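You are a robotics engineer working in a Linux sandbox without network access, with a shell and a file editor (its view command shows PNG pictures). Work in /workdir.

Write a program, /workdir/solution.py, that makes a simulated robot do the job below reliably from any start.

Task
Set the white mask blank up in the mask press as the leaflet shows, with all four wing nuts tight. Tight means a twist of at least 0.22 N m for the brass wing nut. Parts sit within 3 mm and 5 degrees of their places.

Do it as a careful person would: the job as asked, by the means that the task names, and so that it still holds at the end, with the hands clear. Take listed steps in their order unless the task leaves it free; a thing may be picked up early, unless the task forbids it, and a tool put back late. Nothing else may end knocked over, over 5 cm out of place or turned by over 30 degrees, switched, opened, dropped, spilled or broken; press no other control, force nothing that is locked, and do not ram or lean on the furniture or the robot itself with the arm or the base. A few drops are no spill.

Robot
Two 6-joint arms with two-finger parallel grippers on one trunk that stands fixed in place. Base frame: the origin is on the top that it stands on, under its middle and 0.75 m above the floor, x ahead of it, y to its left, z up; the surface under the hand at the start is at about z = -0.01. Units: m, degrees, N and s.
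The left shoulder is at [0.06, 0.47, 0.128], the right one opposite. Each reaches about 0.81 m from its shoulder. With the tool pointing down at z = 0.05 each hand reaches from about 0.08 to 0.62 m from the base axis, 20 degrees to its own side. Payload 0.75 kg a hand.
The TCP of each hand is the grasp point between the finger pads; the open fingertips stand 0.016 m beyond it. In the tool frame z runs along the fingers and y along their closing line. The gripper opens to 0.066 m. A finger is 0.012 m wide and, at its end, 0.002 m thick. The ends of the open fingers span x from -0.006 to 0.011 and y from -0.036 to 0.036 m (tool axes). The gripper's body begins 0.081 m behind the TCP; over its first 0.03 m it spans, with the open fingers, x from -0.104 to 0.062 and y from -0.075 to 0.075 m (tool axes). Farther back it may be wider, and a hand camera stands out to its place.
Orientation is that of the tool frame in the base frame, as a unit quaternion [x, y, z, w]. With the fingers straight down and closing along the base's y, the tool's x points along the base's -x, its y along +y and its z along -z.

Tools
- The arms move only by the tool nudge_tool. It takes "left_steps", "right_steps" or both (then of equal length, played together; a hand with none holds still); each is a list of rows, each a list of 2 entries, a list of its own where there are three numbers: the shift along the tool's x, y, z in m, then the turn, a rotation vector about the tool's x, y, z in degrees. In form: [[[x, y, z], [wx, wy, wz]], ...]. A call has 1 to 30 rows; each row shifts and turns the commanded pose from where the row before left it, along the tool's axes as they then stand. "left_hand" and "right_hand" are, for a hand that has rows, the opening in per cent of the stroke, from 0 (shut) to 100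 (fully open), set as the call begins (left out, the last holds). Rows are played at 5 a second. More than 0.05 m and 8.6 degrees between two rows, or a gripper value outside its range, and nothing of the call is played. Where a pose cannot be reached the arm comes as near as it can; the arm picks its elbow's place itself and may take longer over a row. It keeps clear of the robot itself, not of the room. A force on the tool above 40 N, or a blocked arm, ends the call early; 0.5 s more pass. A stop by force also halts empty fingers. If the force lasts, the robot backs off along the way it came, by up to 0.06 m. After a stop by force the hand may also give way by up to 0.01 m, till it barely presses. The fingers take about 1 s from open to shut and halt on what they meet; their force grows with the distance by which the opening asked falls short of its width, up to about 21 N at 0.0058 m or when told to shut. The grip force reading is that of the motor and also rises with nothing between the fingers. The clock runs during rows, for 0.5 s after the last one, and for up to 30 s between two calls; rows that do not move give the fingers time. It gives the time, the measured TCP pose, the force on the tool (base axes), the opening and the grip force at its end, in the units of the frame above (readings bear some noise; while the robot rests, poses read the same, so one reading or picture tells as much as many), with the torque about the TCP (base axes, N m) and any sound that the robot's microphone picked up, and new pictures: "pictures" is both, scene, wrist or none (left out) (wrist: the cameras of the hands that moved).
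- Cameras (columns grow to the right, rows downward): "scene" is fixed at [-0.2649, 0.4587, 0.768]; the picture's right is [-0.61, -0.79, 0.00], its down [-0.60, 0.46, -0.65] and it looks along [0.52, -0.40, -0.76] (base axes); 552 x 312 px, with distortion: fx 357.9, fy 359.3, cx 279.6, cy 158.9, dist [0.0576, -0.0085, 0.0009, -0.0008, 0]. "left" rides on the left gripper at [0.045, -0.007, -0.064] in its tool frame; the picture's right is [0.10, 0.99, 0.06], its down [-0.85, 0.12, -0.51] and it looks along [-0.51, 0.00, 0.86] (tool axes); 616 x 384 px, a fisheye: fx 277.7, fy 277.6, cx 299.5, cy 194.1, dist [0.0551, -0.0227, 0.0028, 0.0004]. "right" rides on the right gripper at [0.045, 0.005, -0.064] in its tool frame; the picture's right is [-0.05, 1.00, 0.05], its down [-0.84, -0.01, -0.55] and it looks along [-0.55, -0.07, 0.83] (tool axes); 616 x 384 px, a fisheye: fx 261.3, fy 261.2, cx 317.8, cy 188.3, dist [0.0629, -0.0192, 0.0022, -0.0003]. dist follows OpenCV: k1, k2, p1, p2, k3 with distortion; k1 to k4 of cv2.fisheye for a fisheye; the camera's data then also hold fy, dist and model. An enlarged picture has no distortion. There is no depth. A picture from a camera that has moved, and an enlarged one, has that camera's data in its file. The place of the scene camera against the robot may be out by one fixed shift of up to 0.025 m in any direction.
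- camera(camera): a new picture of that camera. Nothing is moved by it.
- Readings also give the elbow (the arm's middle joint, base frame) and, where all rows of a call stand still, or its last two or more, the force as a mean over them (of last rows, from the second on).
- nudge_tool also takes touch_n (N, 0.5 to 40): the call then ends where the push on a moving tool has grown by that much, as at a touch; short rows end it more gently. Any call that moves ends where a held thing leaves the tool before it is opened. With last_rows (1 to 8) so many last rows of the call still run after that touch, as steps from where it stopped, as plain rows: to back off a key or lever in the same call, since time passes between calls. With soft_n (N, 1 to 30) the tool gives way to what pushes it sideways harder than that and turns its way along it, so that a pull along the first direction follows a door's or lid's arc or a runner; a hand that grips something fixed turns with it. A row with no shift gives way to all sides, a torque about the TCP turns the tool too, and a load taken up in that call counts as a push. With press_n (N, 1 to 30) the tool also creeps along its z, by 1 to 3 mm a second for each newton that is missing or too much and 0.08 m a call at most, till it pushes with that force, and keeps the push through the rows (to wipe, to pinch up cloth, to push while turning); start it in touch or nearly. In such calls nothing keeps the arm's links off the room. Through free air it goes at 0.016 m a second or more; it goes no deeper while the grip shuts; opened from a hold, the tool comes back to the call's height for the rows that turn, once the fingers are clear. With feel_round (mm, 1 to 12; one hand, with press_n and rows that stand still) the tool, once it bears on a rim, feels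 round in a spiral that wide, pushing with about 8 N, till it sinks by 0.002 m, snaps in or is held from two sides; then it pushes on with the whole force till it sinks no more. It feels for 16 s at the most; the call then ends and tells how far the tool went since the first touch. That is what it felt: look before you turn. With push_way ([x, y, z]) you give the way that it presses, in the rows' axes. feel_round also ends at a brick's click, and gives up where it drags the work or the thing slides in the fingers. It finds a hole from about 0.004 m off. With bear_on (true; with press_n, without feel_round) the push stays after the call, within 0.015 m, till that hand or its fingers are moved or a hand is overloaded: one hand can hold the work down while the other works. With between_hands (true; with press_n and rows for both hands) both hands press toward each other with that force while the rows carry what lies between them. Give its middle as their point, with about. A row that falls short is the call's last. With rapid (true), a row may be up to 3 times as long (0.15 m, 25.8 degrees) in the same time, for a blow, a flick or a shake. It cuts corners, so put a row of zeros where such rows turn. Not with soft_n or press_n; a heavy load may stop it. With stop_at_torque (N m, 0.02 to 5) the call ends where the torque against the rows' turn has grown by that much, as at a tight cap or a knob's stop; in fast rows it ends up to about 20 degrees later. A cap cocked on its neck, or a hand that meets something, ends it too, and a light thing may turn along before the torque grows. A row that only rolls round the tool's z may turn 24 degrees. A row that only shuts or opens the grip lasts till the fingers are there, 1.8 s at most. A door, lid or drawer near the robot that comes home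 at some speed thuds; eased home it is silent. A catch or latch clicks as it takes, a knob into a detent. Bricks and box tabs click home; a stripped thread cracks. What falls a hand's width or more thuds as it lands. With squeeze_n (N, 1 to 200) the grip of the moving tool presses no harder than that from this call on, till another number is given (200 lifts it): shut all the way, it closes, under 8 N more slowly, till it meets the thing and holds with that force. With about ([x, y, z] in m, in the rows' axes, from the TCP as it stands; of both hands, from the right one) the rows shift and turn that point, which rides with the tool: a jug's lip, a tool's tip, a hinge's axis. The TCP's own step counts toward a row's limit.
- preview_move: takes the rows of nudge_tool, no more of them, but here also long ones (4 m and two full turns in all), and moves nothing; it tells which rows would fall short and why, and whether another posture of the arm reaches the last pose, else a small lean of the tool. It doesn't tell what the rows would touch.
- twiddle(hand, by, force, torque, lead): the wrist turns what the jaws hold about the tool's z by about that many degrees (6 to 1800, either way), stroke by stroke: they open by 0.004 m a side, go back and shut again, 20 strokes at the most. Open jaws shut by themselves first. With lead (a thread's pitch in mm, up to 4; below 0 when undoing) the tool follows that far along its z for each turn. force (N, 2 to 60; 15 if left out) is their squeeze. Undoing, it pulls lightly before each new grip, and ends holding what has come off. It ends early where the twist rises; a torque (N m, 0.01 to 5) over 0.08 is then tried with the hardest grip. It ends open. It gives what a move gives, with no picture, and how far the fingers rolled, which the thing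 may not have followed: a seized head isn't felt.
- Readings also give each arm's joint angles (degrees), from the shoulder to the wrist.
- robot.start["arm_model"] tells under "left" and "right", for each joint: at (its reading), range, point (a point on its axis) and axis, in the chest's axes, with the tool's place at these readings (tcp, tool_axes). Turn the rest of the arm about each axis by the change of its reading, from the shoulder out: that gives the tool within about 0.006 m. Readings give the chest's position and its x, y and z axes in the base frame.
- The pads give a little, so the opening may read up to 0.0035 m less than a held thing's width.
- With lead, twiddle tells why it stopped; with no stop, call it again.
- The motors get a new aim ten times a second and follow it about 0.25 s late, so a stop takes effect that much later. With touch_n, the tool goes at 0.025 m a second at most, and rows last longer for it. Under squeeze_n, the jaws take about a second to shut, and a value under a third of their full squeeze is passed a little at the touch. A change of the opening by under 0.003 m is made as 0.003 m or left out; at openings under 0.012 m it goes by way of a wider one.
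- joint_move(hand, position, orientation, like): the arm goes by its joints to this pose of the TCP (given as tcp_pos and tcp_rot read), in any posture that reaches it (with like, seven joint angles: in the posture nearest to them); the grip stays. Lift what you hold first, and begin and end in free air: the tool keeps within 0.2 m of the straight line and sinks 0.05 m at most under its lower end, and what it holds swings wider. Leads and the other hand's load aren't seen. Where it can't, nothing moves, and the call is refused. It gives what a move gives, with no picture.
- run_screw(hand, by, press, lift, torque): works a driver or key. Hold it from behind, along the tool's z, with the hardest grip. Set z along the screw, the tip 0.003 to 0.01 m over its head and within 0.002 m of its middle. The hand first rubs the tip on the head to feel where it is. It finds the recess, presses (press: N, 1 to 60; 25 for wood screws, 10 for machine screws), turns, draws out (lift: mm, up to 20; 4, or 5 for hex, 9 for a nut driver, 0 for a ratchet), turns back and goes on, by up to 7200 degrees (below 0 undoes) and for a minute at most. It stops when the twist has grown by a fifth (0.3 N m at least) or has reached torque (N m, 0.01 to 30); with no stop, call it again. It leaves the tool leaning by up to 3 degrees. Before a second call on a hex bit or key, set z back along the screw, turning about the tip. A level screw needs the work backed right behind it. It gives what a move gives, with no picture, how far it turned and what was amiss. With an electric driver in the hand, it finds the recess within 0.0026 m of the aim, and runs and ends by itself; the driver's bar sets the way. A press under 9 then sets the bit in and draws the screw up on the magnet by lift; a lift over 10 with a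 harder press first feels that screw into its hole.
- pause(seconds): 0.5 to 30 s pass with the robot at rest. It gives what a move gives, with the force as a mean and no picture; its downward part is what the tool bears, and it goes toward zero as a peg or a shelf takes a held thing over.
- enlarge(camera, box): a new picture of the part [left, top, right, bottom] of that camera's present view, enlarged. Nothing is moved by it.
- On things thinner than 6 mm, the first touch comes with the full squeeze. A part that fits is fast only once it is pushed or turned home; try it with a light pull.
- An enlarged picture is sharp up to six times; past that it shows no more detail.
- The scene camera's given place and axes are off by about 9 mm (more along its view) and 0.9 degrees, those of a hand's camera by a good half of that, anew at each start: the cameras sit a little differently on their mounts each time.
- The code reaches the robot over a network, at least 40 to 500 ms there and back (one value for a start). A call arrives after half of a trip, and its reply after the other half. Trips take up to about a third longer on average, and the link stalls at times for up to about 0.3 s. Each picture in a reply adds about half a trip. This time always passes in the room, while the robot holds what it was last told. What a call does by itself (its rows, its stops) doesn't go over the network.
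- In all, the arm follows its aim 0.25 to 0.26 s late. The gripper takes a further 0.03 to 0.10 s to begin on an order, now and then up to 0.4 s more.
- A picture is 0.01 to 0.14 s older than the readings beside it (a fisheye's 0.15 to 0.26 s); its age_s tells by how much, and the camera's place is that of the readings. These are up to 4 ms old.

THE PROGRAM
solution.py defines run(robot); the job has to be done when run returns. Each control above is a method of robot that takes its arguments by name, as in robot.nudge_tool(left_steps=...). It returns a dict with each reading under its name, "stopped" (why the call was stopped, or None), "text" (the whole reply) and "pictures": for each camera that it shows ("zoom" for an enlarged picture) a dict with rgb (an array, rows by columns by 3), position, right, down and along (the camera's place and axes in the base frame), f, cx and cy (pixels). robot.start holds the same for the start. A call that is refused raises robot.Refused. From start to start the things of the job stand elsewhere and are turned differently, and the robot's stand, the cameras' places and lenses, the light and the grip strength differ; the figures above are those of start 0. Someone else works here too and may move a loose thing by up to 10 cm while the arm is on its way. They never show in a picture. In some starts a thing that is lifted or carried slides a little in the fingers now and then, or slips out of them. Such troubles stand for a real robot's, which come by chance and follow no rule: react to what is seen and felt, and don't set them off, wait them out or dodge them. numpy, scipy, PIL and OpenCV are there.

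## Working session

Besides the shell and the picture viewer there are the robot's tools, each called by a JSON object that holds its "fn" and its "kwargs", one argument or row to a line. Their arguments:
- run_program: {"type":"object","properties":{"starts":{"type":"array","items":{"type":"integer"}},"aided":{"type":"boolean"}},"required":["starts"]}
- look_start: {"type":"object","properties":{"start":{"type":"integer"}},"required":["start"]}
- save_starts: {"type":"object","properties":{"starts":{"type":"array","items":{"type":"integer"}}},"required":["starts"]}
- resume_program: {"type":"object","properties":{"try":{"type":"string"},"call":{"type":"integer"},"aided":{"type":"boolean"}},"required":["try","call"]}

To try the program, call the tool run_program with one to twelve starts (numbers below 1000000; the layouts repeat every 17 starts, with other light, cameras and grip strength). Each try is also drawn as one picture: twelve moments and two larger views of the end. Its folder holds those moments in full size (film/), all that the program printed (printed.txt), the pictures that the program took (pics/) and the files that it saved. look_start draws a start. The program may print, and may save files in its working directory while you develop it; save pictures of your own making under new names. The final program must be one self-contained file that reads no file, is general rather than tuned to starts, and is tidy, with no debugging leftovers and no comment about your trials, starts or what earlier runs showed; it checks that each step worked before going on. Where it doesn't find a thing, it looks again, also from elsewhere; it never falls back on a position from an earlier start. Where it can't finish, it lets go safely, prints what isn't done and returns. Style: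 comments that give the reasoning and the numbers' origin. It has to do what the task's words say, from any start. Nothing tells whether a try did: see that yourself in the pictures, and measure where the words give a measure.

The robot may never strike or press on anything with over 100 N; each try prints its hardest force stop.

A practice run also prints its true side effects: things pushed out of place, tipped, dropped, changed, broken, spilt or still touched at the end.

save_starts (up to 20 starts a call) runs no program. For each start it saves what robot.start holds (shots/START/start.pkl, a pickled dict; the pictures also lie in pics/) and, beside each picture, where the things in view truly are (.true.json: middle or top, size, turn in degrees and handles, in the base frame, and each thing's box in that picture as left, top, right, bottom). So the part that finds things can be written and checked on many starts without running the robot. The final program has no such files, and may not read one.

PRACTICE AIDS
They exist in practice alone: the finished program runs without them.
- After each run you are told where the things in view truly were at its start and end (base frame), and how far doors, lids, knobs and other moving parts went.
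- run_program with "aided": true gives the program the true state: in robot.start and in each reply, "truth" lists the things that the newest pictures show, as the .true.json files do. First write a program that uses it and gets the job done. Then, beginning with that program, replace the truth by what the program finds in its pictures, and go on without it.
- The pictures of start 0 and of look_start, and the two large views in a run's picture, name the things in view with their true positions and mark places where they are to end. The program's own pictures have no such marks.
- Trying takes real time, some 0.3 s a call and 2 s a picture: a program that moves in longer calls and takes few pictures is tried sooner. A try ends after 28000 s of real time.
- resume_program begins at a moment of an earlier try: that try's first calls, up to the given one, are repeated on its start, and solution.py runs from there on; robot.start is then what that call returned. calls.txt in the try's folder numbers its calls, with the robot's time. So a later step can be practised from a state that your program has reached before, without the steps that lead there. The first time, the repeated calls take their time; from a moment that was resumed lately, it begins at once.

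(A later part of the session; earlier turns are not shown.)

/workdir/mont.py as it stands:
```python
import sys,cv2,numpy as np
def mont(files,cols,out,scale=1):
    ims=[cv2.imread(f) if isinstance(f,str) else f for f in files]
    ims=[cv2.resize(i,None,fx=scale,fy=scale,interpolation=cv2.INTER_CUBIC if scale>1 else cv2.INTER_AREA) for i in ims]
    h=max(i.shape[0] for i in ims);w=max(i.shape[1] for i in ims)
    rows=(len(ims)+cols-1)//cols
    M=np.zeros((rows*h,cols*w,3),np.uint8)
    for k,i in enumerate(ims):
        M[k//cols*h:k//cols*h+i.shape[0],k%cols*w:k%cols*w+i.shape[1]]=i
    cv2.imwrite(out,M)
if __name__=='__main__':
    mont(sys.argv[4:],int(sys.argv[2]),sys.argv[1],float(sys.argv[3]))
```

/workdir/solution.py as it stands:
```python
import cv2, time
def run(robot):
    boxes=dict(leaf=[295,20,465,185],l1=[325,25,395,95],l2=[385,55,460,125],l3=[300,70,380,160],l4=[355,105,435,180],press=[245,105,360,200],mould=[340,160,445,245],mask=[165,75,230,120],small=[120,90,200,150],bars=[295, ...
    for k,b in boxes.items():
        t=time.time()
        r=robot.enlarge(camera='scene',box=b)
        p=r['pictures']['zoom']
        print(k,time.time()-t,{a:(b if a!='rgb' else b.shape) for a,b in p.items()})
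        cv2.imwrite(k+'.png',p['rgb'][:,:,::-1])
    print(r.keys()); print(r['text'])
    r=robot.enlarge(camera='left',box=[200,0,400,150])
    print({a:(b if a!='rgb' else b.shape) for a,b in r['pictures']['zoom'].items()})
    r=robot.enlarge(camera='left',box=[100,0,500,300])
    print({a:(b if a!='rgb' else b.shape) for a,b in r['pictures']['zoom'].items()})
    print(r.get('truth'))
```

View /workdir/tmp/a.png

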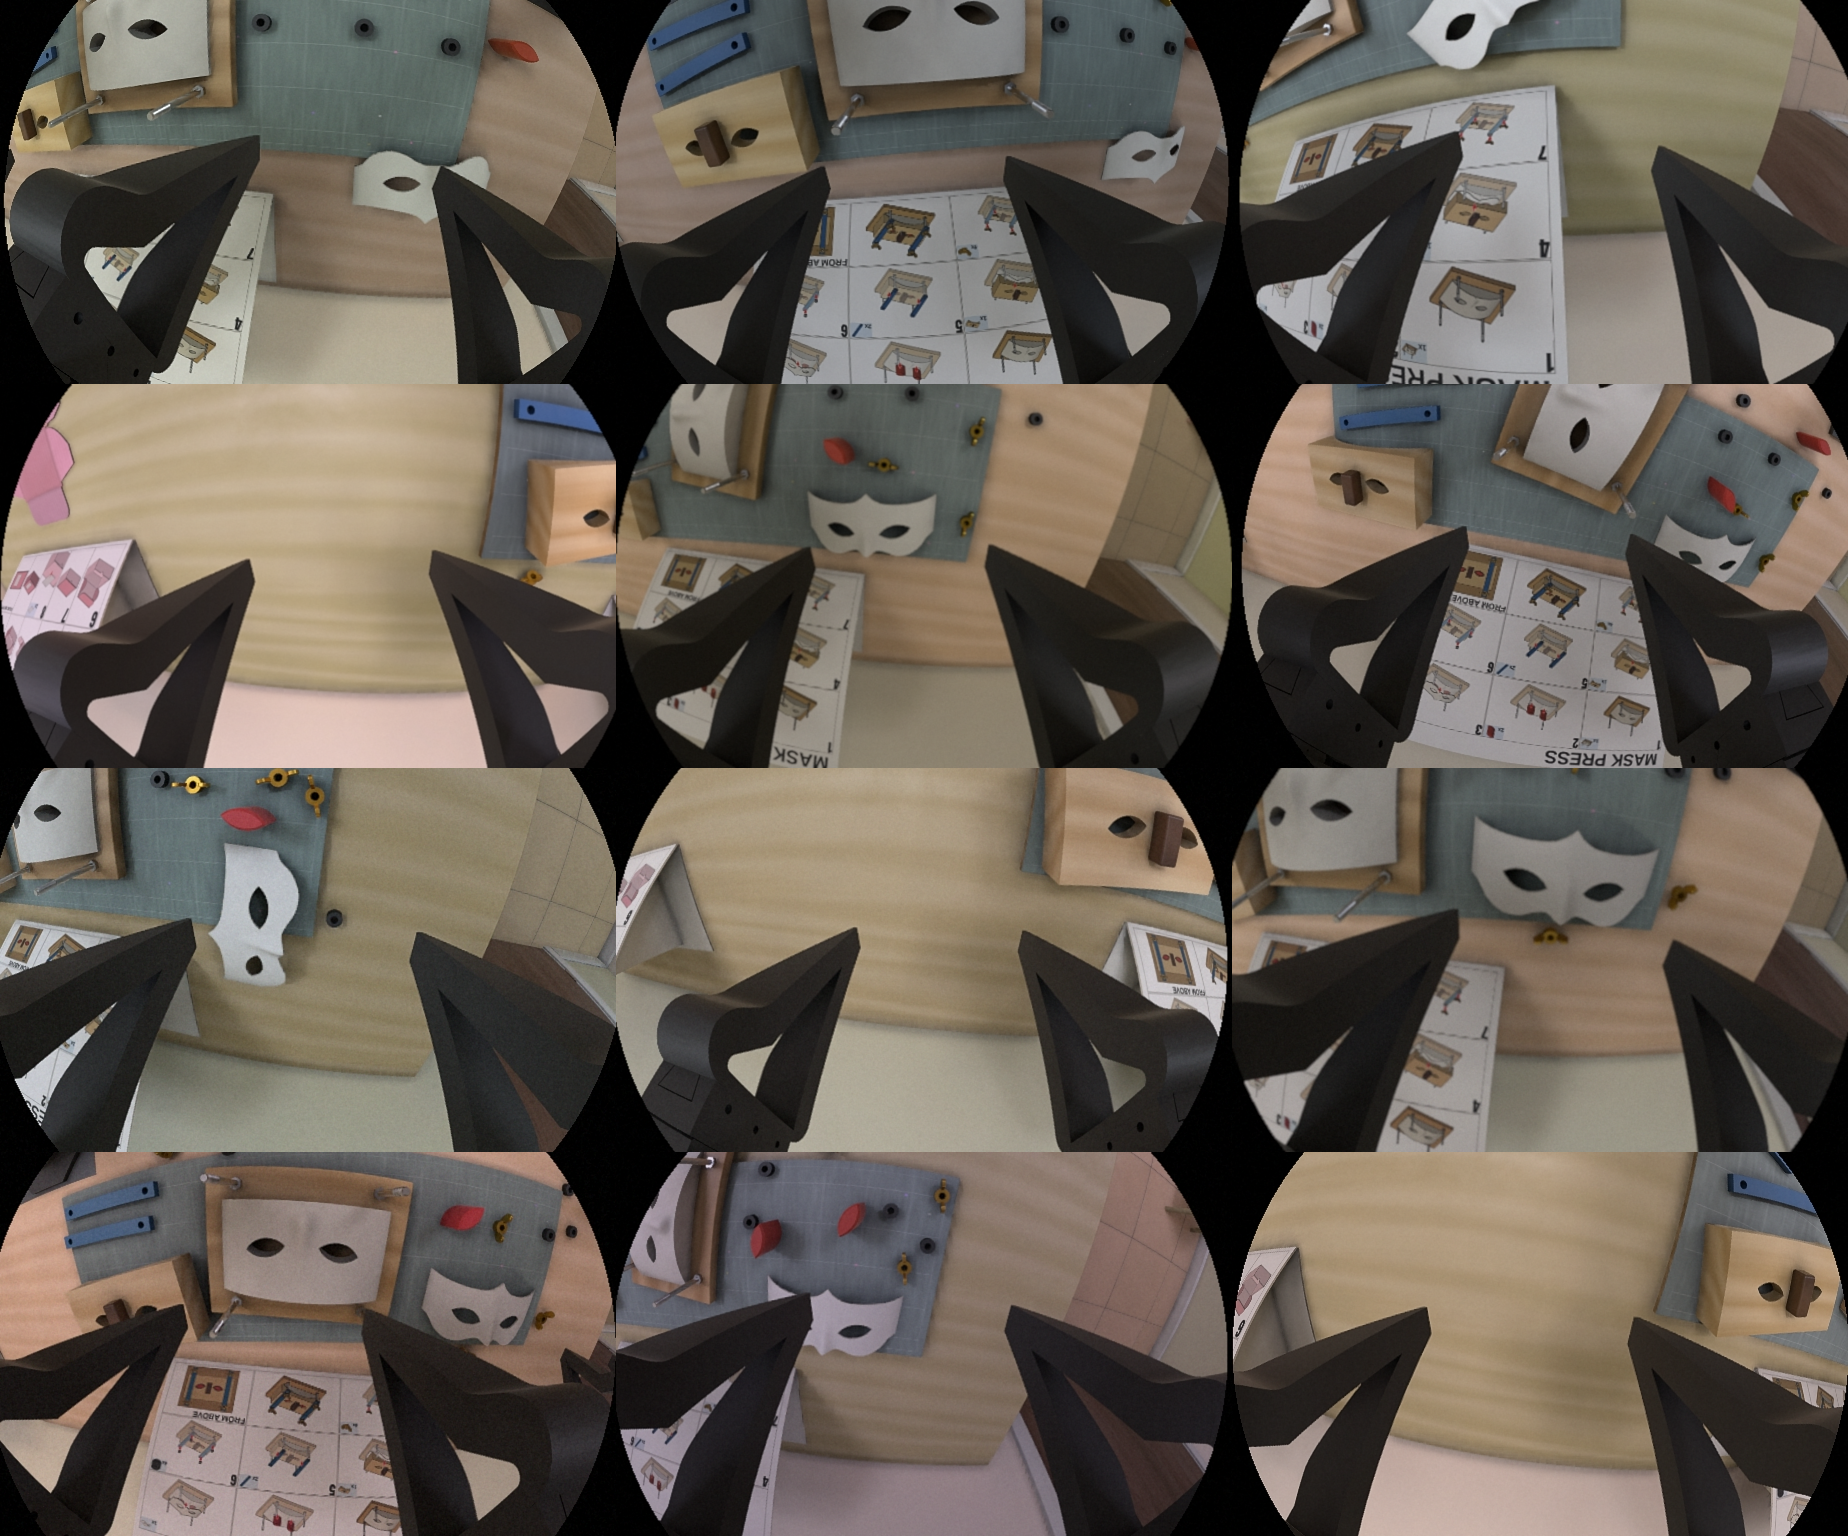

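```bash
cd /workdir; python3 mont.py tmp/a.png 1 2.5 runs/003_start5/pics/000_scene.png; pip list 2>/dev/null | head -50; which gcc g++ clang; ps aux | head -20
```

```text
USER       PID %CPU %MEM    VSZ   RSS TTY      STAT START   TIME COMMAND
root         1  0.5  0.3  65056 13064 ?        S<Ll 09:12   0:01 /process_api --firecracker-init --addr 0.0.0.0:2024 --max-ws-buffer-size 32768 --block-local-connections --log-vsock-port 5002 --control-vsock-port 5001 --listen-vsock-port 2024 --tcp-readiness-only --auth-required
root         2  0.0  0.0      0     0 ?        S    09:12   0:00 [kthreadd]
root         3  0.0  0.0      0     0 ?        S    09:12   0:00 [pool_workqueue_release]
root         4  0.0  0.0      0     0 ?        I<   09:12   0:00 [kworker/R-rcu_gp]
root         5  0.0  0.0      0     0 ?        I<   09:12   0:00 [kworker/R-sync_wq]
root         6  0.0  0.0      0     0 ?        I<   09:12   0:00 [kworker/R-kvfree_rcu_reclaim]
root         7  0.0  0.0      0     0 ?        I<   09:12   0:00 [kworker/R-slub_flushwq]
root         8  0.0  0.0      0     0 ?        I<   09:12   0:00 [kworker/R-netns]
root         9  0.0  0.0      0     0 ?        I    09:12   0:00 [kworker/0:0-events]
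root        10  0.0  0.0      0     0 ?        I<   09:12   0:00 [kworker/0:0H-kblockd]
root        11  0.0  0.0      0     0 ?        I    09:12   0:00 [kworker/0:1-virtio_vsock]
root        12  0.0  0.0      0     0 ?        I    09:12   0:00 [kworker/u8:0-flush-254:0]
root        13  0.0  0.0      0     0 ?        I<   09:12   0:00 [kworker/R-mm_percpu_wq]
root        14  0.0  0.0      0     0 ?        S    09:12   0:00 [ksoftirqd/0]
root        15  0.0  0.0      0     0 ?        I    09:12   0:00 [rcu_preempt]
root        16  0.0  0.0      0     0 ?        S    09:12   0:00 [rcu_exp_par_gp_kthread_worker/0]
root        17  0.0  0.0      0     0 ?        S    09:12   0:00 [rcu_exp_gp_kthread_worker]
root        18  0.0  0.0      0     0 ?        S    09:12   0:00 [migration/0]
root        19  0.0  0.0      0     0 ?        I<   09:12   0:00 [kworker/R-vmap_drain]which: no gcc in (/usr/local/sbin:/usr/local/bin:/usr/sbin:/usr/bin:/sbin:/bin)
which: no g++ in (/usr/local/sbin:/usr/local/bin:/usr/sbin:/usr/bin:/sbin:/bin)
which: no clang in (/usr/local/sbin:/usr/local/bin:/usr/sbin:/usr/bin:/sbin:/bin)
```

View /workdir/tmp/a.png

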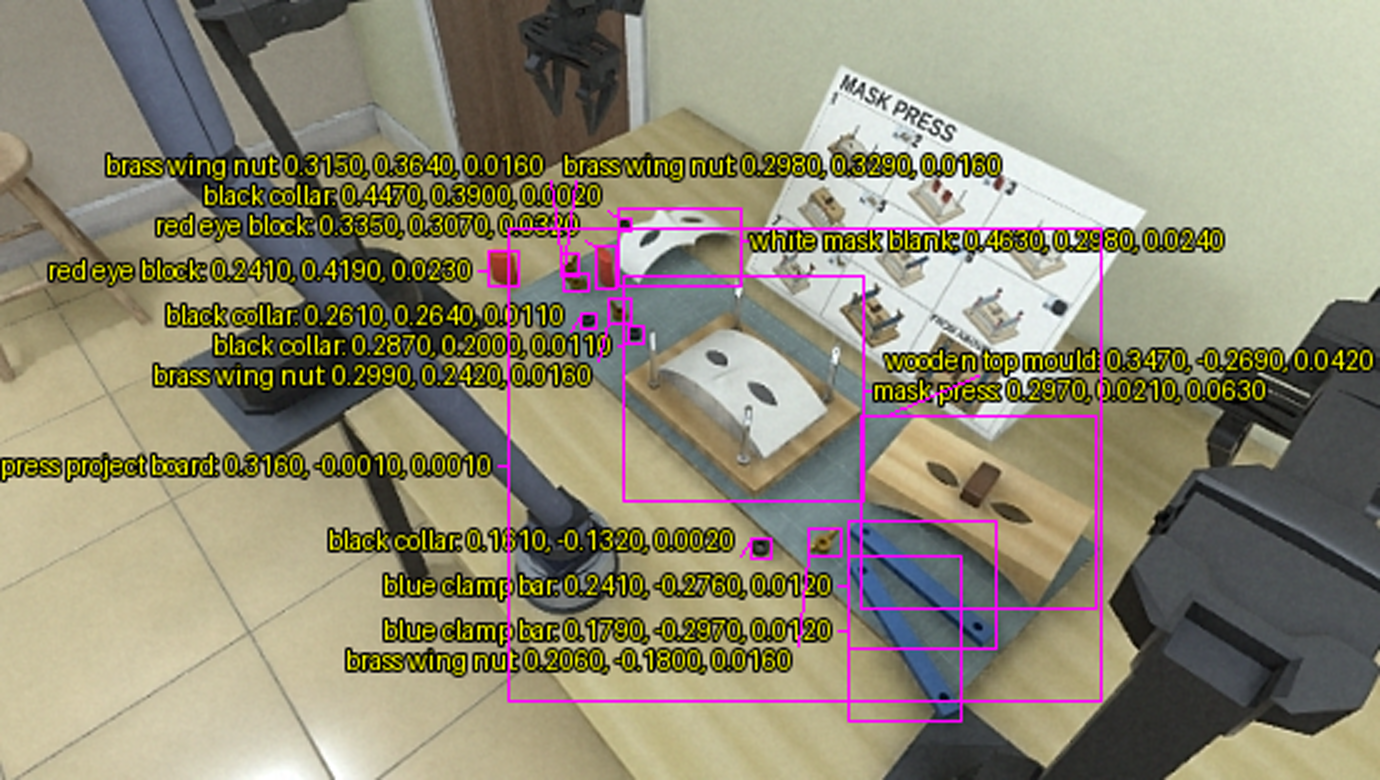

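```bash
cd /workdir; mkdir -p exp; cat > exp/base.py <<'E'
import time, pickle, os
import numpy as np, cv2
from scipy.spatial.transform import Rotation as Rot
np.set_printoptions(precision=2,suppress=True,linewidth=200)
def rv(v): return Rot.from_rotvec(np.radians(v)).as_matrix()
def lg(R): return np.degrees(Rot.from_matrix(R).as_rotvec())
def pose(R,p):
    T=np.eye(4);T[:3,:3]=R;T[:3,3]=p;return T
def down(p,yaw=0,pitch=0,roll=0): return pose(rv([0,0,yaw])@np.diag([-1.,1,-1])@rv([0,pitch,0])@rv([roll,0,0]),p)
class A:
    def __init__(s,robot,h):
        s.r=robot;s.h=h;s.last=robot.start;s.cmd=s.T.copy()
    @property
    def T(s): return pose(Rot.from_quat(s.last[s.h+'_tcp_rot']).as_matrix(),s.last[s.h+'_tcp_pos'])
    def rows(s,rows,hand=None,**k):
        if hand is not None: k[s.h+'_hand']=hand
        s.last=s.r.nudge_tool(**{s.h+'_steps':rows},**k)
        for a,b in rows: s.cmd=s.cmd@pose(rv(b),a)
        if s.last['stopped']: print('STOP',s.last['stopped'])
        return s.last
    def go(s,G,step=.03,ang=7,still=0,**k):
        C=s.cmd.copy();w=lg(C[:3,:3].T@G[:3,:3]);d=G[:3,3]-C[:3,3]
        n=max(1,int(np.ceil(max(np.linalg.norm(d)/step,np.linalg.norm(w)/ang))))
        rows=[[((C[:3,:3]@rv(w*i/n)).T@d/n).tolist(),(w/n).tolist()] for i in range(n)]+[[[0,0,0],[0,0,0]]]*still
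        for i in range(0,len(rows),30):
            s.rows(rows[i:i+30],**k)
            if s.last['stopped']: break
        return s.last
    def rep(s,tag=''):
        l=s.last;h=s.h
        print(tag,h[0],'t',l['time_s'],'pos',s.T[:3,3]*1e3,'err',(s.T[:3,3]-s.cmd[:3,3])*1e3,lg(s.T[:3,:3]@s.cmd[:3,:3].T),'F',l[h+'_wrist_force'],l[h+'_wrist_torque'],'q',l[h+'_joint angles'],'w',l[h+'_width'])
def save(name,r,arm=None):
    for k,p in r['pictures'].items():
        cv2.imwrite(f'{name}_{k}.png',p['rgb'][:,:,::-1])
        d={a:b for a,b in p.items() if a!='rgb'}
        d['truth']=r.get('truth')
        if arm: d['read']={a:b for a,b in arm.last.items() if a not in('pictures','truth')};d['hand']=arm.h;d['cmd']=arm.cmd
        pickle.dump(d,open(f'{name}_{k}.pkl','wb'))
def proj(p,X):
    X=np.atleast_2d(X)-p['position'];x,y,z=X@p['right'],X@p['down'],X@p['along']
    if p.get('model')=='fisheye':
        r=np.hypot(x,y)+1e-12;t=np.arctan2(r,z);k=p['dist'];d=t*(1+k[0]*t**2+k[1]*t**4+k[2]*t**6+k[3]*t**8);x,y=x/r*d,y/r*d
    else:
        x,y=x/z,y/z
        if p.get('model')=='radial':
            k=p['dist'];r2=x*x+y*y;s=1+k[0]*r2+k[1]*r2*r2;x,y=x*s+2*k[2]*x*y+k[3]*(r2+2*x*x),y*s+k[2]*(r2+2*y*y)+2*k[3]*x*y
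    return np.c_[x*p['f']+p['cx'],y*p.get('fy',p['f'])+p['cy']]
def zoom(robot,cam,p,X,half):
    u=proj(p,X)[0];H,W=p['rgb'].shape[:2]
    hx=half*(W/H if cam=='scene' else 1)
    u=np.clip(u,[hx,half],[W-hx,H-half])
    return robot.enlarge(camera=cam,box=[int(u[0]-hx),int(u[1]-half),int(u[0]+hx),int(u[1]+half)])
E
cat > exp/e1.py <<'E'
def run(robot):
    print(os.getcwd(),os.cpu_count(),os.listdir('.'))
    L,R=A(robot,'left'),A(robot,'right')
    tr={}
    for t in robot.start['truth']: tr.setdefault(t['name'],[]).append(t)
    P=np.array(tr['mask press'][0]['centre'])
    sc=robot.start['pictures']['scene']
    L.rep('start')
    for i in range(3): L.rows([[[0,0,0],[0,0,0]]]);L.rep('zero')
    t=time.time()
    L.go(down([P[0],P[1],.2]));L.rep('over');print(time.time()-t)
    for i in range(2): L.rows([[[0,0,0],[0,0,0]]]*3);L.rep('zero')
    for ax in range(3):
        for sg in (1,-1):
            for i in range(7):
                G=L.cmd.copy();G[ax,3]+=sg*.001
                L.go(G);L.rep(f'ax{ax} {sg}')
    print(time.time()-t)
    n=0
    for yaw,pitch,z,off in [(0,30,.2,0),(-60,30,.2,0),(-120,30,.2,0),(-180,30,.2,0),(60,30,.2,0),(0,0,.15,-.08),(-90,0,.15,-.1),(-180,0,.15,-.03),(90,0,.15,-.08),(-45,0,.15,-.1),(45,0,.15,-.1)]:
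        p=np.array([P[0],P[1],z])+rv([0,0,yaw])@[off,0,0]
        G=down(p,yaw,pitch)
        if yaw in(60,90): L.go(down([P[0],P[1],.2],-50,pitch))
        t=time.time()
        r=L.go(G,still=2,pictures='wrist');L.rep(f'view{n}');print(time.time()-t)
        save(f'press{n}',r,L)
        save(f'press{n}',zoom(robot,'left',r['pictures']['left'],P,150),L)
        n+=1
E
cat exp/base.py exp/e1.py > solution.py
```

```text
(no output)
```

{"fn": "run_program", "kwargs": {
  "starts": [5],
  "aided": true
}}

```text
start 5: the program ran to its end; ended at 96 s after 72 calls; force stops 0; side effects: none; picture: runs/004_start5/film.png
truly, at the start (base frame, m): mask press middle [0.297, 0.021, 0.063], turned -94.0 degrees; red eye block middle [0.335, 0.307, 0.032], turned -104.0 degrees; red eye block middle [0.241, 0.419, 0.023], turned 122.0 degrees; white mask blank middle [0.463, 0.298, 0.024], turned 172.0 degrees; wooden top mould middle [0.347, -0.269, 0.042], turned -85.0 degrees; blue clamp bar middle [0.241, -0.276, 0.012], turned 175.0 degrees; blue clamp bar middle [0.179, -0.297, 0.012], turned 157.0 degrees; black collar middle [0.161, -0.132, 0.002], turned -158.0 degrees; black collar middle [0.287, 0.2, 0.011], turned -65.0 degrees; black collar middle [0.261, 0.264, 0.011], turned 65.0 degrees; black collar middle [0.447, 0.39, 0.002], turned 108.0 degrees; brass wing nut middle [0.299, 0.242, 0.016], turned 83.0 degrees; brass wing nut middle [0.298, 0.329, 0.016], turned -76.0 degrees; brass wing nut middle [0.315, 0.364, 0.016], turned -167.0 degrees; brass wing nut middle [0.206, -0.18, 0.016], turned -8.0 degrees; press project board middle [0.316, -0.001, 0.001], turned -94.0 degrees
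truly, at the end (base frame, m): mask press middle [0.297, 0.021, 0.063], turned -94.0 degrees; red eye block middle [0.335, 0.307, 0.032], turned -104.0 degrees; red eye block middle [0.241, 0.419, 0.023], turned 122.0 degrees; white mask blank middle [0.463, 0.298, 0.024], turned 172.0 degrees; wooden top mould middle [0.347, -0.269, 0.042], turned -85.0 degrees; blue clamp bar middle [0.241, -0.276, 0.012], turned 175.0 degrees; blue clamp bar middle [0.179, -0.297, 0.012], turned 157.0 degrees; black collar middle [0.161, -0.132, 0.002], turned -158.0 degrees; black collar middle [0.287, 0.2, 0.011], turned -65.0 degrees; black collar middle [0.261, 0.264, 0.011], turned 65.0 degrees; black collar middle [0.447, 0.39, 0.002], turned 108.0 degrees; brass wing nut middle [0.299, 0.242, 0.016], turned 83.0 degrees; brass wing nut middle [0.298, 0.329, 0.016], turned -76.0 degrees; brass wing nut middle [0.315, 0.364, 0.016], turned -167.0 degrees; brass wing nut middle [0.206, -0.18, 0.016], turned -8.0 degrees; press project board middle [0.316, -0.001, 0.001], turned -94.0 degrees
9.5 pos [299.4  20.9 199.5] err [ 2.4 -0.1 -1.5] [ 0.69 -0.46  0.11] F [3.8, -7.7, 4.9] [0.09, 0.13, -0.1] q [62.2, 33.5, 0.0, 46.1, -0.6, 100.9, 62.1] w 0.0659
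ax2 -1 l t 50.5 pos [299.4  20.9 199.5] err [ 2.4 -0.1 -0.5] [ 0.69 -0.46  0.11] F [0.4, -1.9, 3.0] [0.1, 0.17, -0.1] q [62.2, 33.6, 0.0, 46.1, -0.6, 100.9, 62.1] w 0.0659
23.917285680770874
view0 l t 52.3 pos [296.   21.9 196.4] err [-1.   0.9 -3.6] [ 0.66 -5.76 -0.18] F [-3.6, 4.1, 0.0] [-0.11, -0.14, -0.01] q [54.7, 53.2, 0.0, 13.5, 24.0, 126.0, 66.8] w 0.0659
1.4049615859985352
view1 l t 53.8 pos [296.6  21.5 193.3] err [-0.4  0.5 -6.7] [-2.43 -5.39 58.97] F [2.2, -1.9, -0.6] [0.12, 0.13, 0.04] q [54.7, 53.9, 0.0, 12.9, 24.1, 126.3, 66.0] w 0.0659
1.178828477859497
view2 l t 55.6 pos [297.6  22.1 185.4] err [  0.6   1.1 -14.6] [ -4.53  -4.54 117.98] F [5.7, -5.4, -2.4] [0.1, 0.08, 0.02] q [54.8, 54.4, 0.0, 13.7, 23.5, 126.2, 64.9] w 0.0659
1.1373813152313232
view3 l t 57.1 pos [297.8  23.7 185. ] err [  0.8   2.7 -15. ] [ -8.34  -1.9  176.85] F [7.1, -9.1, -1.4] [0.11, 0.09, 0.07] q [54.8, 53.1, 0.0, 16.2, 22.7, 125.3, 63.0] w 0.0659
1.0307884216308594
view4 l t 63.0 pos [297.7  25.7 188.9] err [  0.7   4.7 -11.1] [-1.89 -5.56 52.53] F [5.5, -10.2, 2.5] [0.16, 0.03, 0.02] q [62.7, 8.6, 0.0, 92.4, -3.0, 47.1, 175.2] w 0.0659
1.1210579872131348
view5 l t 66.8 pos [252.6 -35.6 139.3] err [ 35.6 -56.6 -10.7] [-2.38 -5.47 53.14] F [-5.9, 17.7, -4.8] [-0.15, 0.01, 0.1] q [71.2, 39.1, 0.0, 48.1, -5.5, 91.2, 124.1] w 0.0659
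2.0109665393829346
view6 l t 71.2 pos [213.3  79.8 134.2] err [-83.7 -41.2 -15.8] [-2.52 -4.53 52.12] F [1.3, -16.3, 0.8] [0.08, 0.0, 0.12] q [70.8, 12.3, 0.0, 92.2, -4.9, 73.7, 34.2] w 0.0651
3.046142339706421
view7 l t 75.5 pos [317.   51.5 146.5] err [-10.   30.5  -3.5] [-2.38 -5.47 52.88] F [-8.0, 13.4, -2.4] [-0.13, -0.08, 0.12] q [60.5, 25.6, 0.0, 69.7, -5.2, 82.2, -66.0] w 0.0659
3.4222772121429443
view8 l t 84.9 pos [351.  -14.  159.6] err [54.  45.   9.6] [-0.9  -5.48 25.59] F [-9.8, 18.3, -5.0] [-0.1, -0.05, -0.12] q [60.7, 50.0, 0.0, 23.8, -5.1, 103.7, 175.0] w 0.0659
2.8499832153320312
view9 l t 90.6 pos [225.5  90.3 142.7] err [-0.79 -1.41 -7.3 ] [-0.75 -5.45 26.55] F [3.1, -11.4, 1.1] [0.15, 0.02, 0.12] q [69.0, 11.2, 0.0, 92.2, -5.4, 75.2, 51.8] w 0.0659
3.3517096042633057
view10 l t 95.0 pos [283.1 -36.  151.3] err [56.81 13.71  1.3 ] [-0.81 -5.59 25.67] F [-8.6, 19.3, -5.7] [-0.1, 0.04, -0.15] q [68.1, 43.7, 0.0, 37.3, -5.3, 97.2, 138.1] w 0.0659
2.7490789890289307
```

```bash
cd /workdir; R=$(ls -d runs/* | tail -1); cat $R/printed.txt | sed 's/  */ /g'
```

```text
/workdir/runs/004_start5 2 ['.link', 'solution.py', 'printed.txt', 'pics']
start l t 0.0 pos [361.6 376.4 231.5] err [0. 0. 0.] [0. 0. 0.] F [-0.8, 1.0, -1.3] [-0.03, -0.01, -0.01] q [17.3, -7.5, 0.0, 97.8, -0.1, 90.9, 17.1] w 0.0659
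zero l t 0.9 pos [361.6 376.4 231.5] err [0. 0. 0.] [0. 0. 0.] F [1.0, -0.1, 0.3] [-0.01, -0.05, -0.04] q [17.3, -7.5, 0.0, 97.8, -0.1, 90.9, 17.1] w 0.0659
zero l t 1.8 pos [361.6 376.4 231.5] err [0. 0. 0.] [0. 0. 0.] F [0.9, 1.2, -0.3] [-0.02, -0.02, -0.02] q [17.3, -7.5, 0.0, 97.8, -0.1, 90.9, 17.1] w 0.0659
zero l t 2.8 pos [361.6 376.4 231.5] err [0. 0. 0.] [0. 0. 0.] F [0.7, -0.7, 0.2] [-0.03, -0.05, -0.05] q [17.3, -7.5, 0.0, 97.8, -0.1, 90.9, 17.1] w 0.0659
over l t 6.2 pos [297.2 23.6 196.4] err [ 0.2 2.6 -3.6] [ 0.92 0.11 -0.23] F [-8.6, 15.1, -6.7] [-0.09, 0.02, -0.12] q [62.1, 32.8, 0.0, 48.0, -0.3, 100.1, 61.9] w 0.0659
1.362569808959961
zero l t 7.6 pos [297.4 23.2 196.9] err [ 0.4 2.2 -3.1] [ 0.92 0.11 -0.11] F [-7.9, 16.5, -7.0] [-0.14, -0.02, -0.13] q [62.1, 32.9, 0.0, 47.7, -0.3, 100.2, 61.9] w 0.0659
zero l t 9.0 pos [297.4 23.2 196.9] err [ 0.4 2.2 -3.1] [ 0.92 0.11 -0.11] F [-8.6, 16.7, -6.8] [-0.16, 0.01, -0.14] q [62.1, 32.9, 0.0, 47.7, -0.3, 100.2, 61.9] w 0.0659
ax0 1 l t 10.0 pos [298.2 22.2 196.5] err [ 0.2 1.2 -3.5] [ 0.92 0.11 -0.11] F [-9.3, 16.2, -7.4] [-0.1, 0.02, -0.09] q [62.1, 33.2, 0.0, 47.2, -0.3, 100.4, 61.9] w 0.0659
ax0 1 l t 11.0 pos [298.2 22.1 196.8] err [-0.8 1.1 -3.2] [ 0.92 0.11 -0.11] F [-8.4, 16.2, -7.3] [-0.11, -0.02, -0.03] q [62.1, 33.3, 0.0, 47.0, -0.3, 100.5, 61.9] w 0.0659
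ax0 1 l t 11.9 pos [298.2 21.6 197.2] err [-1.8 0.6 -2.8] [ 0.92 0.11 -0.11] F [-9.9, 16.3, -7.2] [-0.12, 0.0, -0.05] q [62.1, 33.5, 0.0, 46.7, -0.3, 100.7, 61.9] w 0.0659
ax0 1 l t 12.9 pos [299.1 21. 197.4] err [-1.9 -0. -2.6] [ 0.92 0.11 -0.11] F [-9.5, 17.3, -8.0] [-0.11, -0.01, 0.0] q [62.1, 33.8, 0.0, 46.0, -0.3, 101.0, 61.9] w 0.0659
ax0 1 l t 13.9 pos [300.1 21.5 197.1] err [-1.9 0.5 -2.9] [0.92 0.11 0. ] F [-8.4, 15.0, -6.9] [-0.14, 0.02, 0.08] q [62.0, 33.8, 0.0, 46.0, -0.3, 101.1, 61.9] w 0.0659
ax0 1 l t 14.8 pos [300.9 20.4 197.5] err [-2.1 -0.6 -2.5] [0.92 0.11 0.11] F [-9.1, 17.1, -7.0] [-0.18, 0.02, 0.11] q [61.9, 34.2, 0.0, 45.3, -0.3, 101.4, 61.9] w 0.0659
ax0 1 l t 16.0 pos [301.7 20.9 197.4] err [-2.3 -0.1 -2.6] [0.92 0.11 0.11] F [-6.7, 11.3, -3.3] [0.08, 0.13, 0.12] q [61.8, 34.2, 0.0, 45.3, -0.3, 101.3, 61.8] w 0.0659
ax0 -1 l t 16.9 pos [301.7 20.9 197.4] err [-1.3 -0.1 -2.6] [0.92 0.11 0.11] F [-6.4, 12.3, -4.3] [-0.08, 0.02, 0.06] q [61.8, 34.2, 0.0, 45.3, -0.3, 101.3, 61.8] w 0.0659
ax0 -1 l t 17.9 pos [301.7 20.9 197.4] err [-0.3 -0.1 -2.6] [0.92 0.11 0.11] F [-5.0, 8.4, -2.6] [0.11, 0.12, 0.03] q [61.8, 34.2, 0.0, 45.3, -0.3, 101.3, 61.8] w 0.0659
ax0 -1 l t 18.9 pos [301.7 20.9 197.3] err [ 0.7 -0.1 -2.7] [0.92 0.11 0.11] F [-1.5, 3.7, 0.7] [0.05, 0.09, 0.01] q [61.8, 34.2, 0.0, 45.3, -0.3, 101.3, 61.8] w 0.0659
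ax0 -1 l t 19.9 pos [302.7 20.6 196.5] err [ 2.7 -0.4 -3.5] [ 0.8 -0.23 0.11] F [5.2, -8.8, 4.6] [0.08, 0.14, -0.12] q [61.8, 34.2, 0.0, 45.6, -0.5, 100.9, 61.8] w 0.0659
ax0 -1 l t 20.9 pos [302.1 21.1 193.4] err [ 3.1 0.1 -6.6] [ 1.26 -0.11 0. ] F [4.3, -6.6, 2.5] [-0.02, 0.04, -0.12] q [61.9, 34.2, 0.0, 46.2, -0.6, 100.6, 61.8] w 0.0659
ax0 -1 l t 21.9 pos [301.8 21. 193.4] err [ 3.8 -0. -6.6] [ 1.26 -0.11 0. ] F [6.1, -9.0, 4.4] [0.05, 0.1, -0.13] q [62.0, 34.2, 0.0, 46.2, -0.6, 100.6, 61.8] w 0.0659
ax0 -1 l t 22.9 pos [300.2 20.4 192. ] err [ 3.2 -0.6 -8. ] [ 1.26 -0.11 0. ] F [6.2, -8.2, 2.2] [-0.08, 0.05, -0.1] q [62.2, 34.1, 0.0, 46.5, -0.6, 100.5, 62.0] w 0.0659
ax1 1 l t 23.9 pos [299.8 20.8 190.6] err [ 2.8 -1.2 -9.4] [ 1.49 -0. 0. ] F [9.5, -16.2, 5.0] [0.11, 0.1, -0.09] q [62.2, 34.1, 0.0, 46.8, -0.6, 100.4, 62.1] w 0.0659
ax1 1 l t 24.9 pos [299.4 21.2 187.9] err [ 2.4 -1.8 -12.1] [1.72 0.11 0. ] F [10.1, -19.4, 4.7] [0.1, 0.11, -0.07] q [62.2, 34.1, 0.0, 47.4, -0.6, 100.1, 62.1] w 0.0659
ax1 1 l t 25.8 pos [299.2 21.8 188.2] err [ 2.2 -2.2 -11.8] [1.72 0.11 0. ] F [10.0, -18.6, 5.3] [0.08, 0.16, -0.04] q [62.2, 33.9, 0.0, 47.6, -0.6, 100.1, 62.1] w 0.0659
ax1 1 l t 26.8 pos [298.6 22.8 188. ] err [ 1.6 -2.2 -12. ] [1.72 0.11 0. ] F [9.2, -18.5, 5.7] [0.1, 0.11, -0.02] q [62.2, 33.6, 0.0, 48.2, -0.6, 99.7, 62.1] w 0.0659
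ax1 1 l t 27.8 pos [298.5 23.5 189. ] err [ 1.5 -2.5 -11. ] [1.6 0.11 0. ] F [10.1, -18.8, 5.4] [0.11, 0.1, -0.05] q [62.2, 33.3, 0.0, 48.5, -0.6, 99.7, 62.0] w 0.0659
ax1 1 l t 28.8 pos [298.2 24. 189. ] err [ 1.2 -3. -11. ] [1.6 0.11 0. ] F [9.3, -19.2, 6.3] [0.12, 0.15, -0.07] q [62.2, 33.1, 0.0, 48.9, -0.6, 99.5, 62.0] w 0.0659
ax1 1 l t 29.7 pos [297.5 25.3 189. ] err [ 0.5 -2.7 -11. ] [1.72 0.11 0. ] F [9.1, -19.6, 5.5] [0.08, 0.08, 0.03] q [62.2, 32.7, 0.0, 49.5, -0.6, 99.3, 62.0] w 0.0659
ax1 -1 l t 30.7 pos [297.5 25.3 189. ] err [ 0.5 -1.7 -11. ] [1.72 0.11 0. ] F [4.1, -8.5, 0.3] [-0.09, -0.02, 0.01] q [62.2, 32.7, 0.0, 49.5, -0.6, 99.3, 62.0] w 0.0659
ax1 -1 l t 31.7 pos [297.3 25.7 189.2] err [ 0.3 -0.3 -10.8] [1.83 0.23 0. ] F [-4.1, 6.6, -6.3] [-0.14, -0.03, -0.05] q [62.2, 32.8, 0.0, 49.4, -0.6, 99.5, 62.0] w 0.0659
ax1 -1 l t 32.7 pos [297.3 25.2 191.5] err [ 0.3 0.2 -8.5] [1.6 0.11 0. ] F [-4.1, 7.9, -6.5] [-0.15, 0.02, -0.06] q [62.2, 32.8, 0.0, 49.0, -0.6, 99.7, 62.0] w 0.0659
ax1 -1 l t 33.7 pos [297.8 24.6 193.3] err [ 0.8 0.6 -6.7] [ 1.38 -0. 0. ] F [-6.3, 11.7, -6.0] [-0.17, -0.03, -0.05] q [62.2, 32.8, 0.0, 48.6, -0.6, 99.8, 62.1] w 0.0659
ax1 -1 l t 34.6 pos [297.9 24.3 194.8] err [ 0.9 1.3 -5.2] [ 1.15 -0.11 0. ] F [-6.7, 13.6, -6.9] [-0.12, -0.04, -0.07] q [62.2, 32.8, 0.0, 48.3, -0.6, 100.0, 62.1] w 0.0659
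ax1 -1 l t 35.6 pos [298.1 23.8 196.7] err [ 1.1 1.8 -3.3] [ 1.03 -0.23 0. ] F [-9.0, 16.2, -7.4] [-0.15, 0.0, -0.07] q [62.2, 32.8, 0.0, 47.9, -0.6, 100.1, 62.1] w 0.0659
ax1 -1 l t 36.6 pos [298.1 23.3 197.2] err [ 1.1 2.3 -2.8] [ 1.03 -0.23 0.11] F [-7.4, 17.9, -6.6] [-0.19, 0.02, -0.15] q [62.2, 32.9, 0.0, 47.6, -0.6, 100.3, 62.1] w 0.0659
ax2 1 l t 37.6 pos [298.1 23. 198.1] err [ 1.1 2. -2.9] [ 1.03 -0.23 0.11] F [-7.4, 16.3, -6.3] [-0.18, 0.02, -0.14] q [62.2, 33.1, 0.0, 47.2, -0.6, 100.5, 62.1] w 0.0659
ax2 1 l t 38.6 pos [298.6 22.5 199.1] err [ 1.6 1.5 -2.9] [ 1.03 -0.23 0.11] F [-8.3, 17.2, -7.0] [-0.17, -0.02, -0.09] q [62.2, 33.3, 0.0, 46.6, -0.6, 100.9, 62.1] w 0.0659
ax2 1 l t 39.6 pos [298.8 22.2 200.4] err [ 1.8 1.2 -2.6] [ 1.03 -0.23 0.11] F [-8.2, 16.5, -8.1] [-0.16, -0.02, -0.11] q [62.2, 33.5, 0.0, 46.0, -0.6, 101.3, 62.1] w 0.0659
ax2 1 l t 40.6 pos [298.8 22.2 200.3] err [ 1.8 1.2 -3.7] [ 1.03 -0.23 0.11] F [-5.0, 12.0, -5.4] [-0.05, 0.01, -0.13] q [62.2, 33.5, 0.0, 46.0, -0.6, 101.3, 62.1] w 0.0659
ax2 1 l t 41.6 pos [298.6 22.6 200.6] err [ 1.6 1.6 -4.4] [ 1.15 -0.23 0.11] F [-8.1, 15.2, -7.5] [-0.17, 0.0, -0.12] q [62.2, 33.5, 0.0, 46.0, -0.6, 101.4, 62.1] w 0.0659
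ax2 1 l t 42.5 pos [298.9 22.8 202.2] err [ 1.9 1.8 -3.8] [ 1.15 -0.23 0.11] F [-8.1, 16.4, -7.3] [-0.15, -0.06, -0.08] q [62.2, 33.5, 0.0, 45.6, -0.6, 101.8, 62.1] w 0.0659
ax2 1 l t 43.5 pos [298.6 22.3 203.5] err [ 1.6 1.3 -3.5] [ 1.03 -0.23 0.11] F [-7.4, 15.6, -6.3] [-0.14, -0.03, -0.11] q [62.2, 33.6, 0.0, 45.2, -0.6, 102.0, 62.1] w 0.0659
ax2 -1 l t 44.5 pos [298.6 22.3 203.5] err [ 1.6 1.3 -2.5] [ 1.03 -0.23 0.11] F [-7.0, 15.4, -6.8] [-0.12, 0.01, -0.08] q [62.2, 33.6, 0.0, 45.2, -0.6, 102.0, 62.1] w 0.0659
ax2 -1 l t 45.5 pos [298.7 22.3 203.5] err [ 1.7 1.3 -1.5] [ 1.03 -0.34 0.11] F [-2.7, 6.9, -1.9] [0.06, 0.14, -0.11] q [62.2, 33.6, 0.0, 45.2, -0.6, 101.9, 62.1] w 0.0659
ax2 -1 l t 46.4 pos [298.9 21.6 203.3] err [ 1.9 0.6 -0.7] [ 0.69 -0.34 0.11] F [-0.9, 1.4, 1.0] [0.1, 0.1, -0.13] q [62.2, 33.6, 0.0, 45.3, -0.6, 101.7, 62.1] w 0.0659
ax2 -1 l t 47.5 pos [299.1 21.2 203.3] err [2.1 0.2 0.3] [ 0.57 -0.34 0.11] F [1.0, 0.4, 2.7] [0.06, 0.1, -0.06] q [62.2, 33.6, 0.0, 45.3, -0.6, 101.5, 62.1] w 0.0659
ax2 -1 l t 48.5 pos [299.6 20.7 203. ] err [ 2.6 -0.3 1. ] [ 0.46 -0.46 0.11] F [3.1, -4.7, 4.6] [0.1, 0.14, -0.08] q [62.2, 33.6, 0.0, 45.3, -0.6, 101.3, 62.1] w 0.0659
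ax2 -1 l t 49.5 pos [299.4 20.9 199.5] err [ 2.4 -0.1 -1.5] [ 0.69 -0.46 0.11] F [3.8, -7.7, 4.9] [0.09, 0.13, -0.1] q [62.2, 33.5, 0.0, 46.1, -0.6, 100.9, 62.1] w 0.0659
ax2 -1 l t 50.5 pos [299.4 20.9 199.5] err [ 2.4 -0.1 -0.5] [ 0.69 -0.46 0.11] F [0.4, -1.9, 3.0] [0.1, 0.17, -0.1] q [62.2, 33.6, 0.0, 46.1, -0.6, 100.9, 62.1] w 0.0659
23.917285680770874
view0 l t 52.3 pos [296. 21.9 196.4] err [-1. 0.9 -3.6] [ 0.66 -5.76 -0.18] F [-3.6, 4.1, 0.0] [-0.11, -0.14, -0.01] q [54.7, 53.2, 0.0, 13.5, 24.0, 126.0, 66.8] w 0.0659
1.4049615859985352
view1 l t 53.8 pos [296.6 21.5 193.3] err [-0.4 0.5 -6.7] [-2.43 -5.39 58.97] F [2.2, -1.9, -0.6] [0.12, 0.13, 0.04] q [54.7, 53.9, 0.0, 12.9, 24.1, 126.3, 66.0] w 0.0659
1.178828477859497
view2 l t 55.6 pos [297.6 22.1 185.4] err [ 0.6 1.1 -14.6] [ -4.53 -4.54 117.98] F [5.7, -5.4, -2.4] [0.1, 0.08, 0.02] q [54.8, 54.4, 0.0, 13.7, 23.5, 126.2, 64.9] w 0.0659
1.1373813152313232
view3 l t 57.1 pos [297.8 23.7 185. ] err [ 0.8 2.7 -15. ] [ -8.34 -1.9 176.85] F [7.1, -9.1, -1.4] [0.11, 0.09, 0.07] q [54.8, 53.1, 0.0, 16.2, 22.7, 125.3, 63.0] w 0.0659
1.0307884216308594
view4 l t 63.0 pos [297.7 25.7 188.9] err [ 0.7 4.7 -11.1] [-1.89 -5.56 52.53] F [5.5, -10.2, 2.5] [0.16, 0.03, 0.02] q [62.7, 8.6, 0.0, 92.4, -3.0, 47.1, 175.2] w 0.0659
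1.1210579872131348
view5 l t 66.8 pos [252.6 -35.6 139.3] err [ 35.6 -56.6 -10.7] [-2.38 -5.47 53.14] F [-5.9, 17.7, -4.8] [-0.15, 0.01, 0.1] q [71.2, 39.1, 0.0, 48.1, -5.5, 91.2, 124.1] w 0.0659
2.0109665393829346
view6 l t 71.2 pos [213.3 79.8 134.2] err [-83.7 -41.2 -15.8] [-2.52 -4.53 52.12] F [1.3, -16.3, 0.8] [0.08, 0.0, 0.12] q [70.8, 12.3, 0.0, 92.2, -4.9, 73.7, 34.2] w 0.0651
3.046142339706421
view7 l t 75.5 pos [317. 51.5 146.5] err [-10. 30.5 -3.5] [-2.38 -5.47 52.88] F [-8.0, 13.4, -2.4] [-0.13, -0.08, 0.12] q [60.5, 25.6, 0.0, 69.7, -5.2, 82.2, -66.0] w 0.0659
3.4222772121429443
view8 l t 84.9 pos [351. -14. 159.6] err [54. 45. 9.6] [-0.9 -5.48 25.59] F [-9.8, 18.3, -5.0] [-0.1, -0.05, -0.12] q [60.7, 50.0, 0.0, 23.8, -5.1, 103.7, 175.0] w 0.0659
2.8499832153320312
view9 l t 90.6 pos [225.5 90.3 142.7] err [-0.79 -1.41 -7.3 ] [-0.75 -5.45 26.55] F [3.1, -11.4, 1.1] [0.15, 0.02, 0.12] q [69.0, 11.2, 0.0, 92.2, -5.4, 75.2, 51.8] w 0.0659
3.3517096042633057
view10 l t 95.0 pos [283.1 -36. 151.3] err [56.81 13.71 1.3 ] [-0.81 -5.59 25.67] F [-8.6, 19.3, -5.7] [-0.1, 0.04, -0.15] q [68.1, 43.7, 0.0, 37.3, -5.3, 97.2, 138.1] w 0.0659
2.7490789890289307
```

```bash
cd /workdir; R=runs/004_start5; python3 mont.py tmp/a.png 3 1 $R/press{0,4,5,6,7,9}_zoom.png
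```

```text
(no output)
```

View /workdir/tmp/a.png

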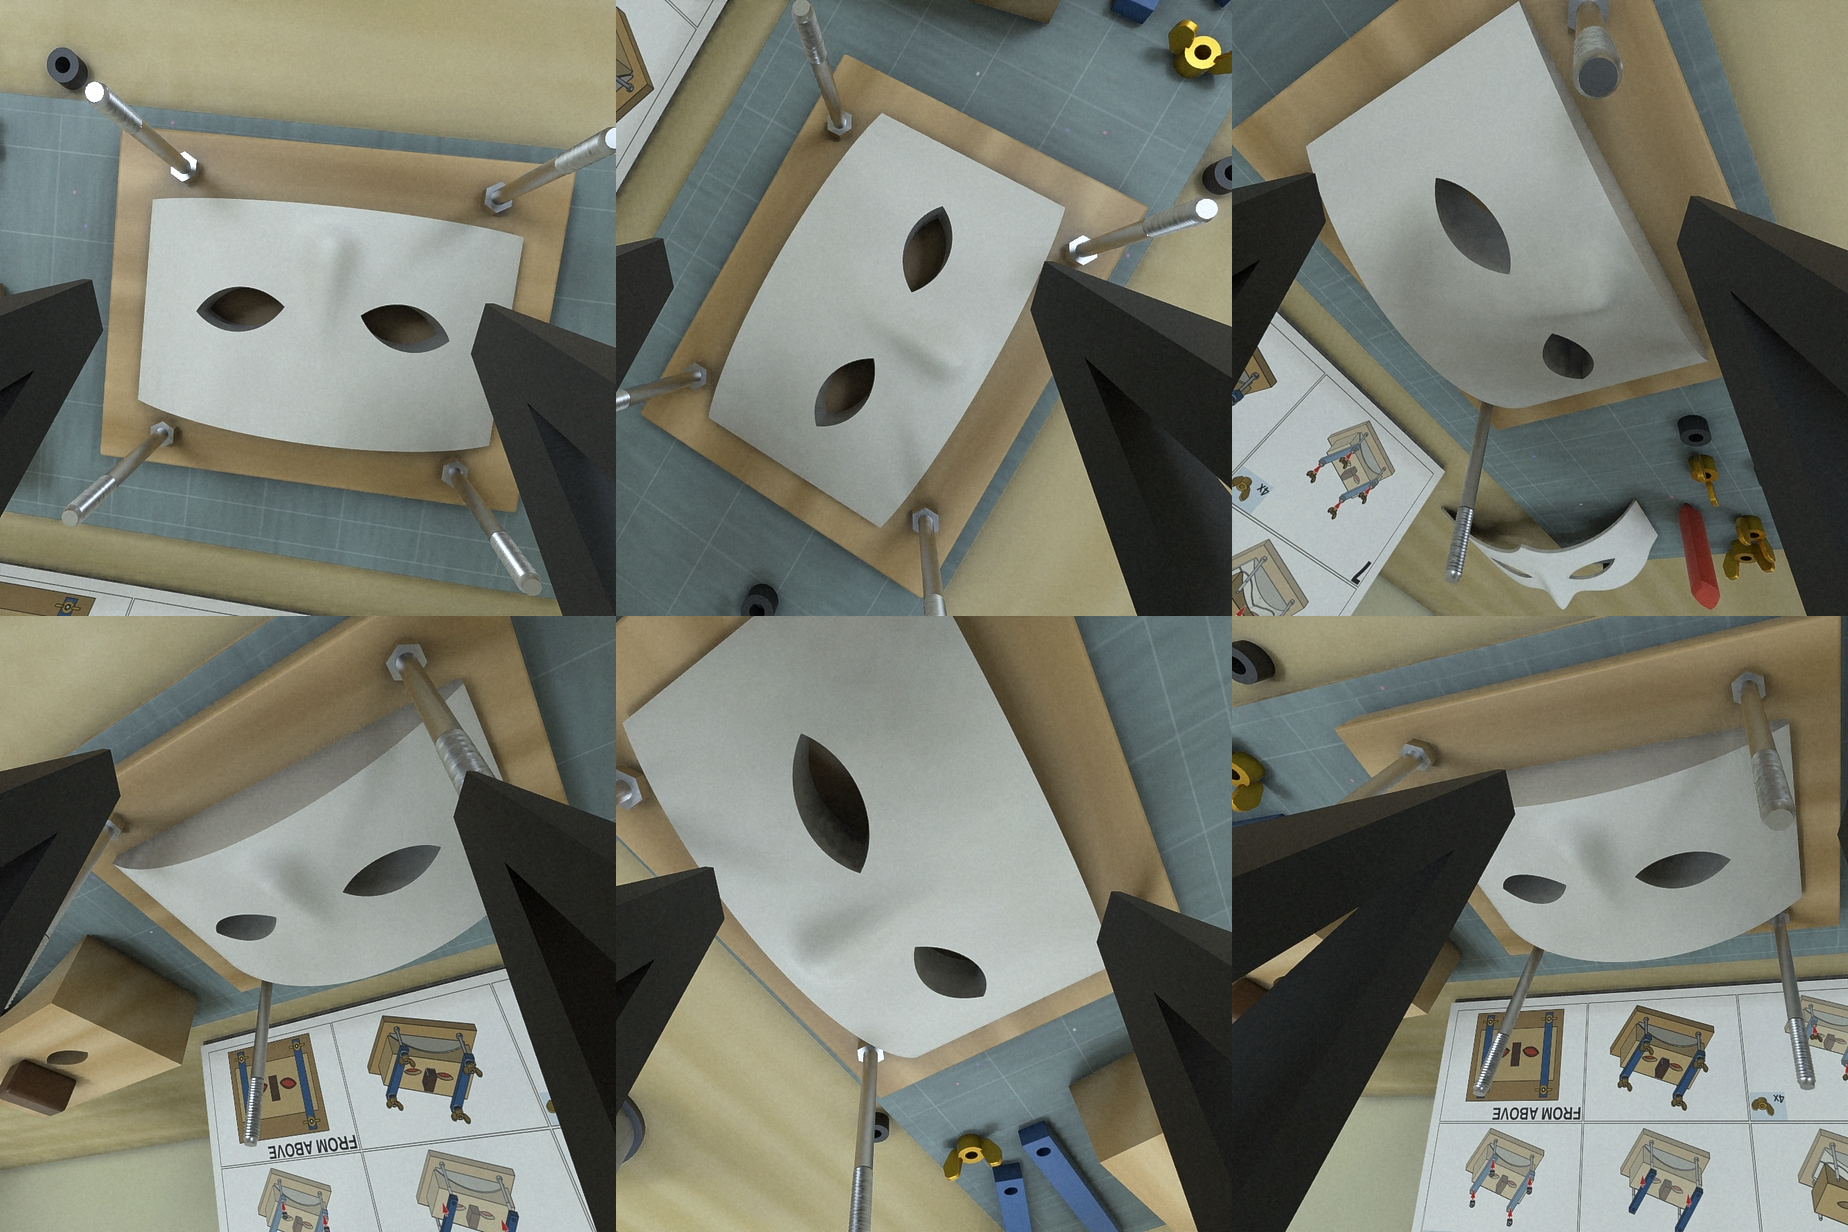

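{"fn": "save_starts", "kwargs": {
  "starts": [17,23,40,1000,5003]
}}

```text
shots/17: start.pkl, pics/000_scene.true.json, pics/000_right.true.json, pics/000_left.true.json
shots/23: start.pkl, pics/000_scene.true.json, pics/000_right.true.json, pics/000_left.true.json
shots/40: start.pkl, pics/000_scene.true.json, pics/000_right.true.json, pics/000_left.true.json
shots/1000: start.pkl, pics/000_scene.true.json, pics/000_right.true.json, pics/000_left.true.json
shots/5003: start.pkl, pics/000_scene.true.json, pics/000_right.true.json, pics/000_left.true.json
```

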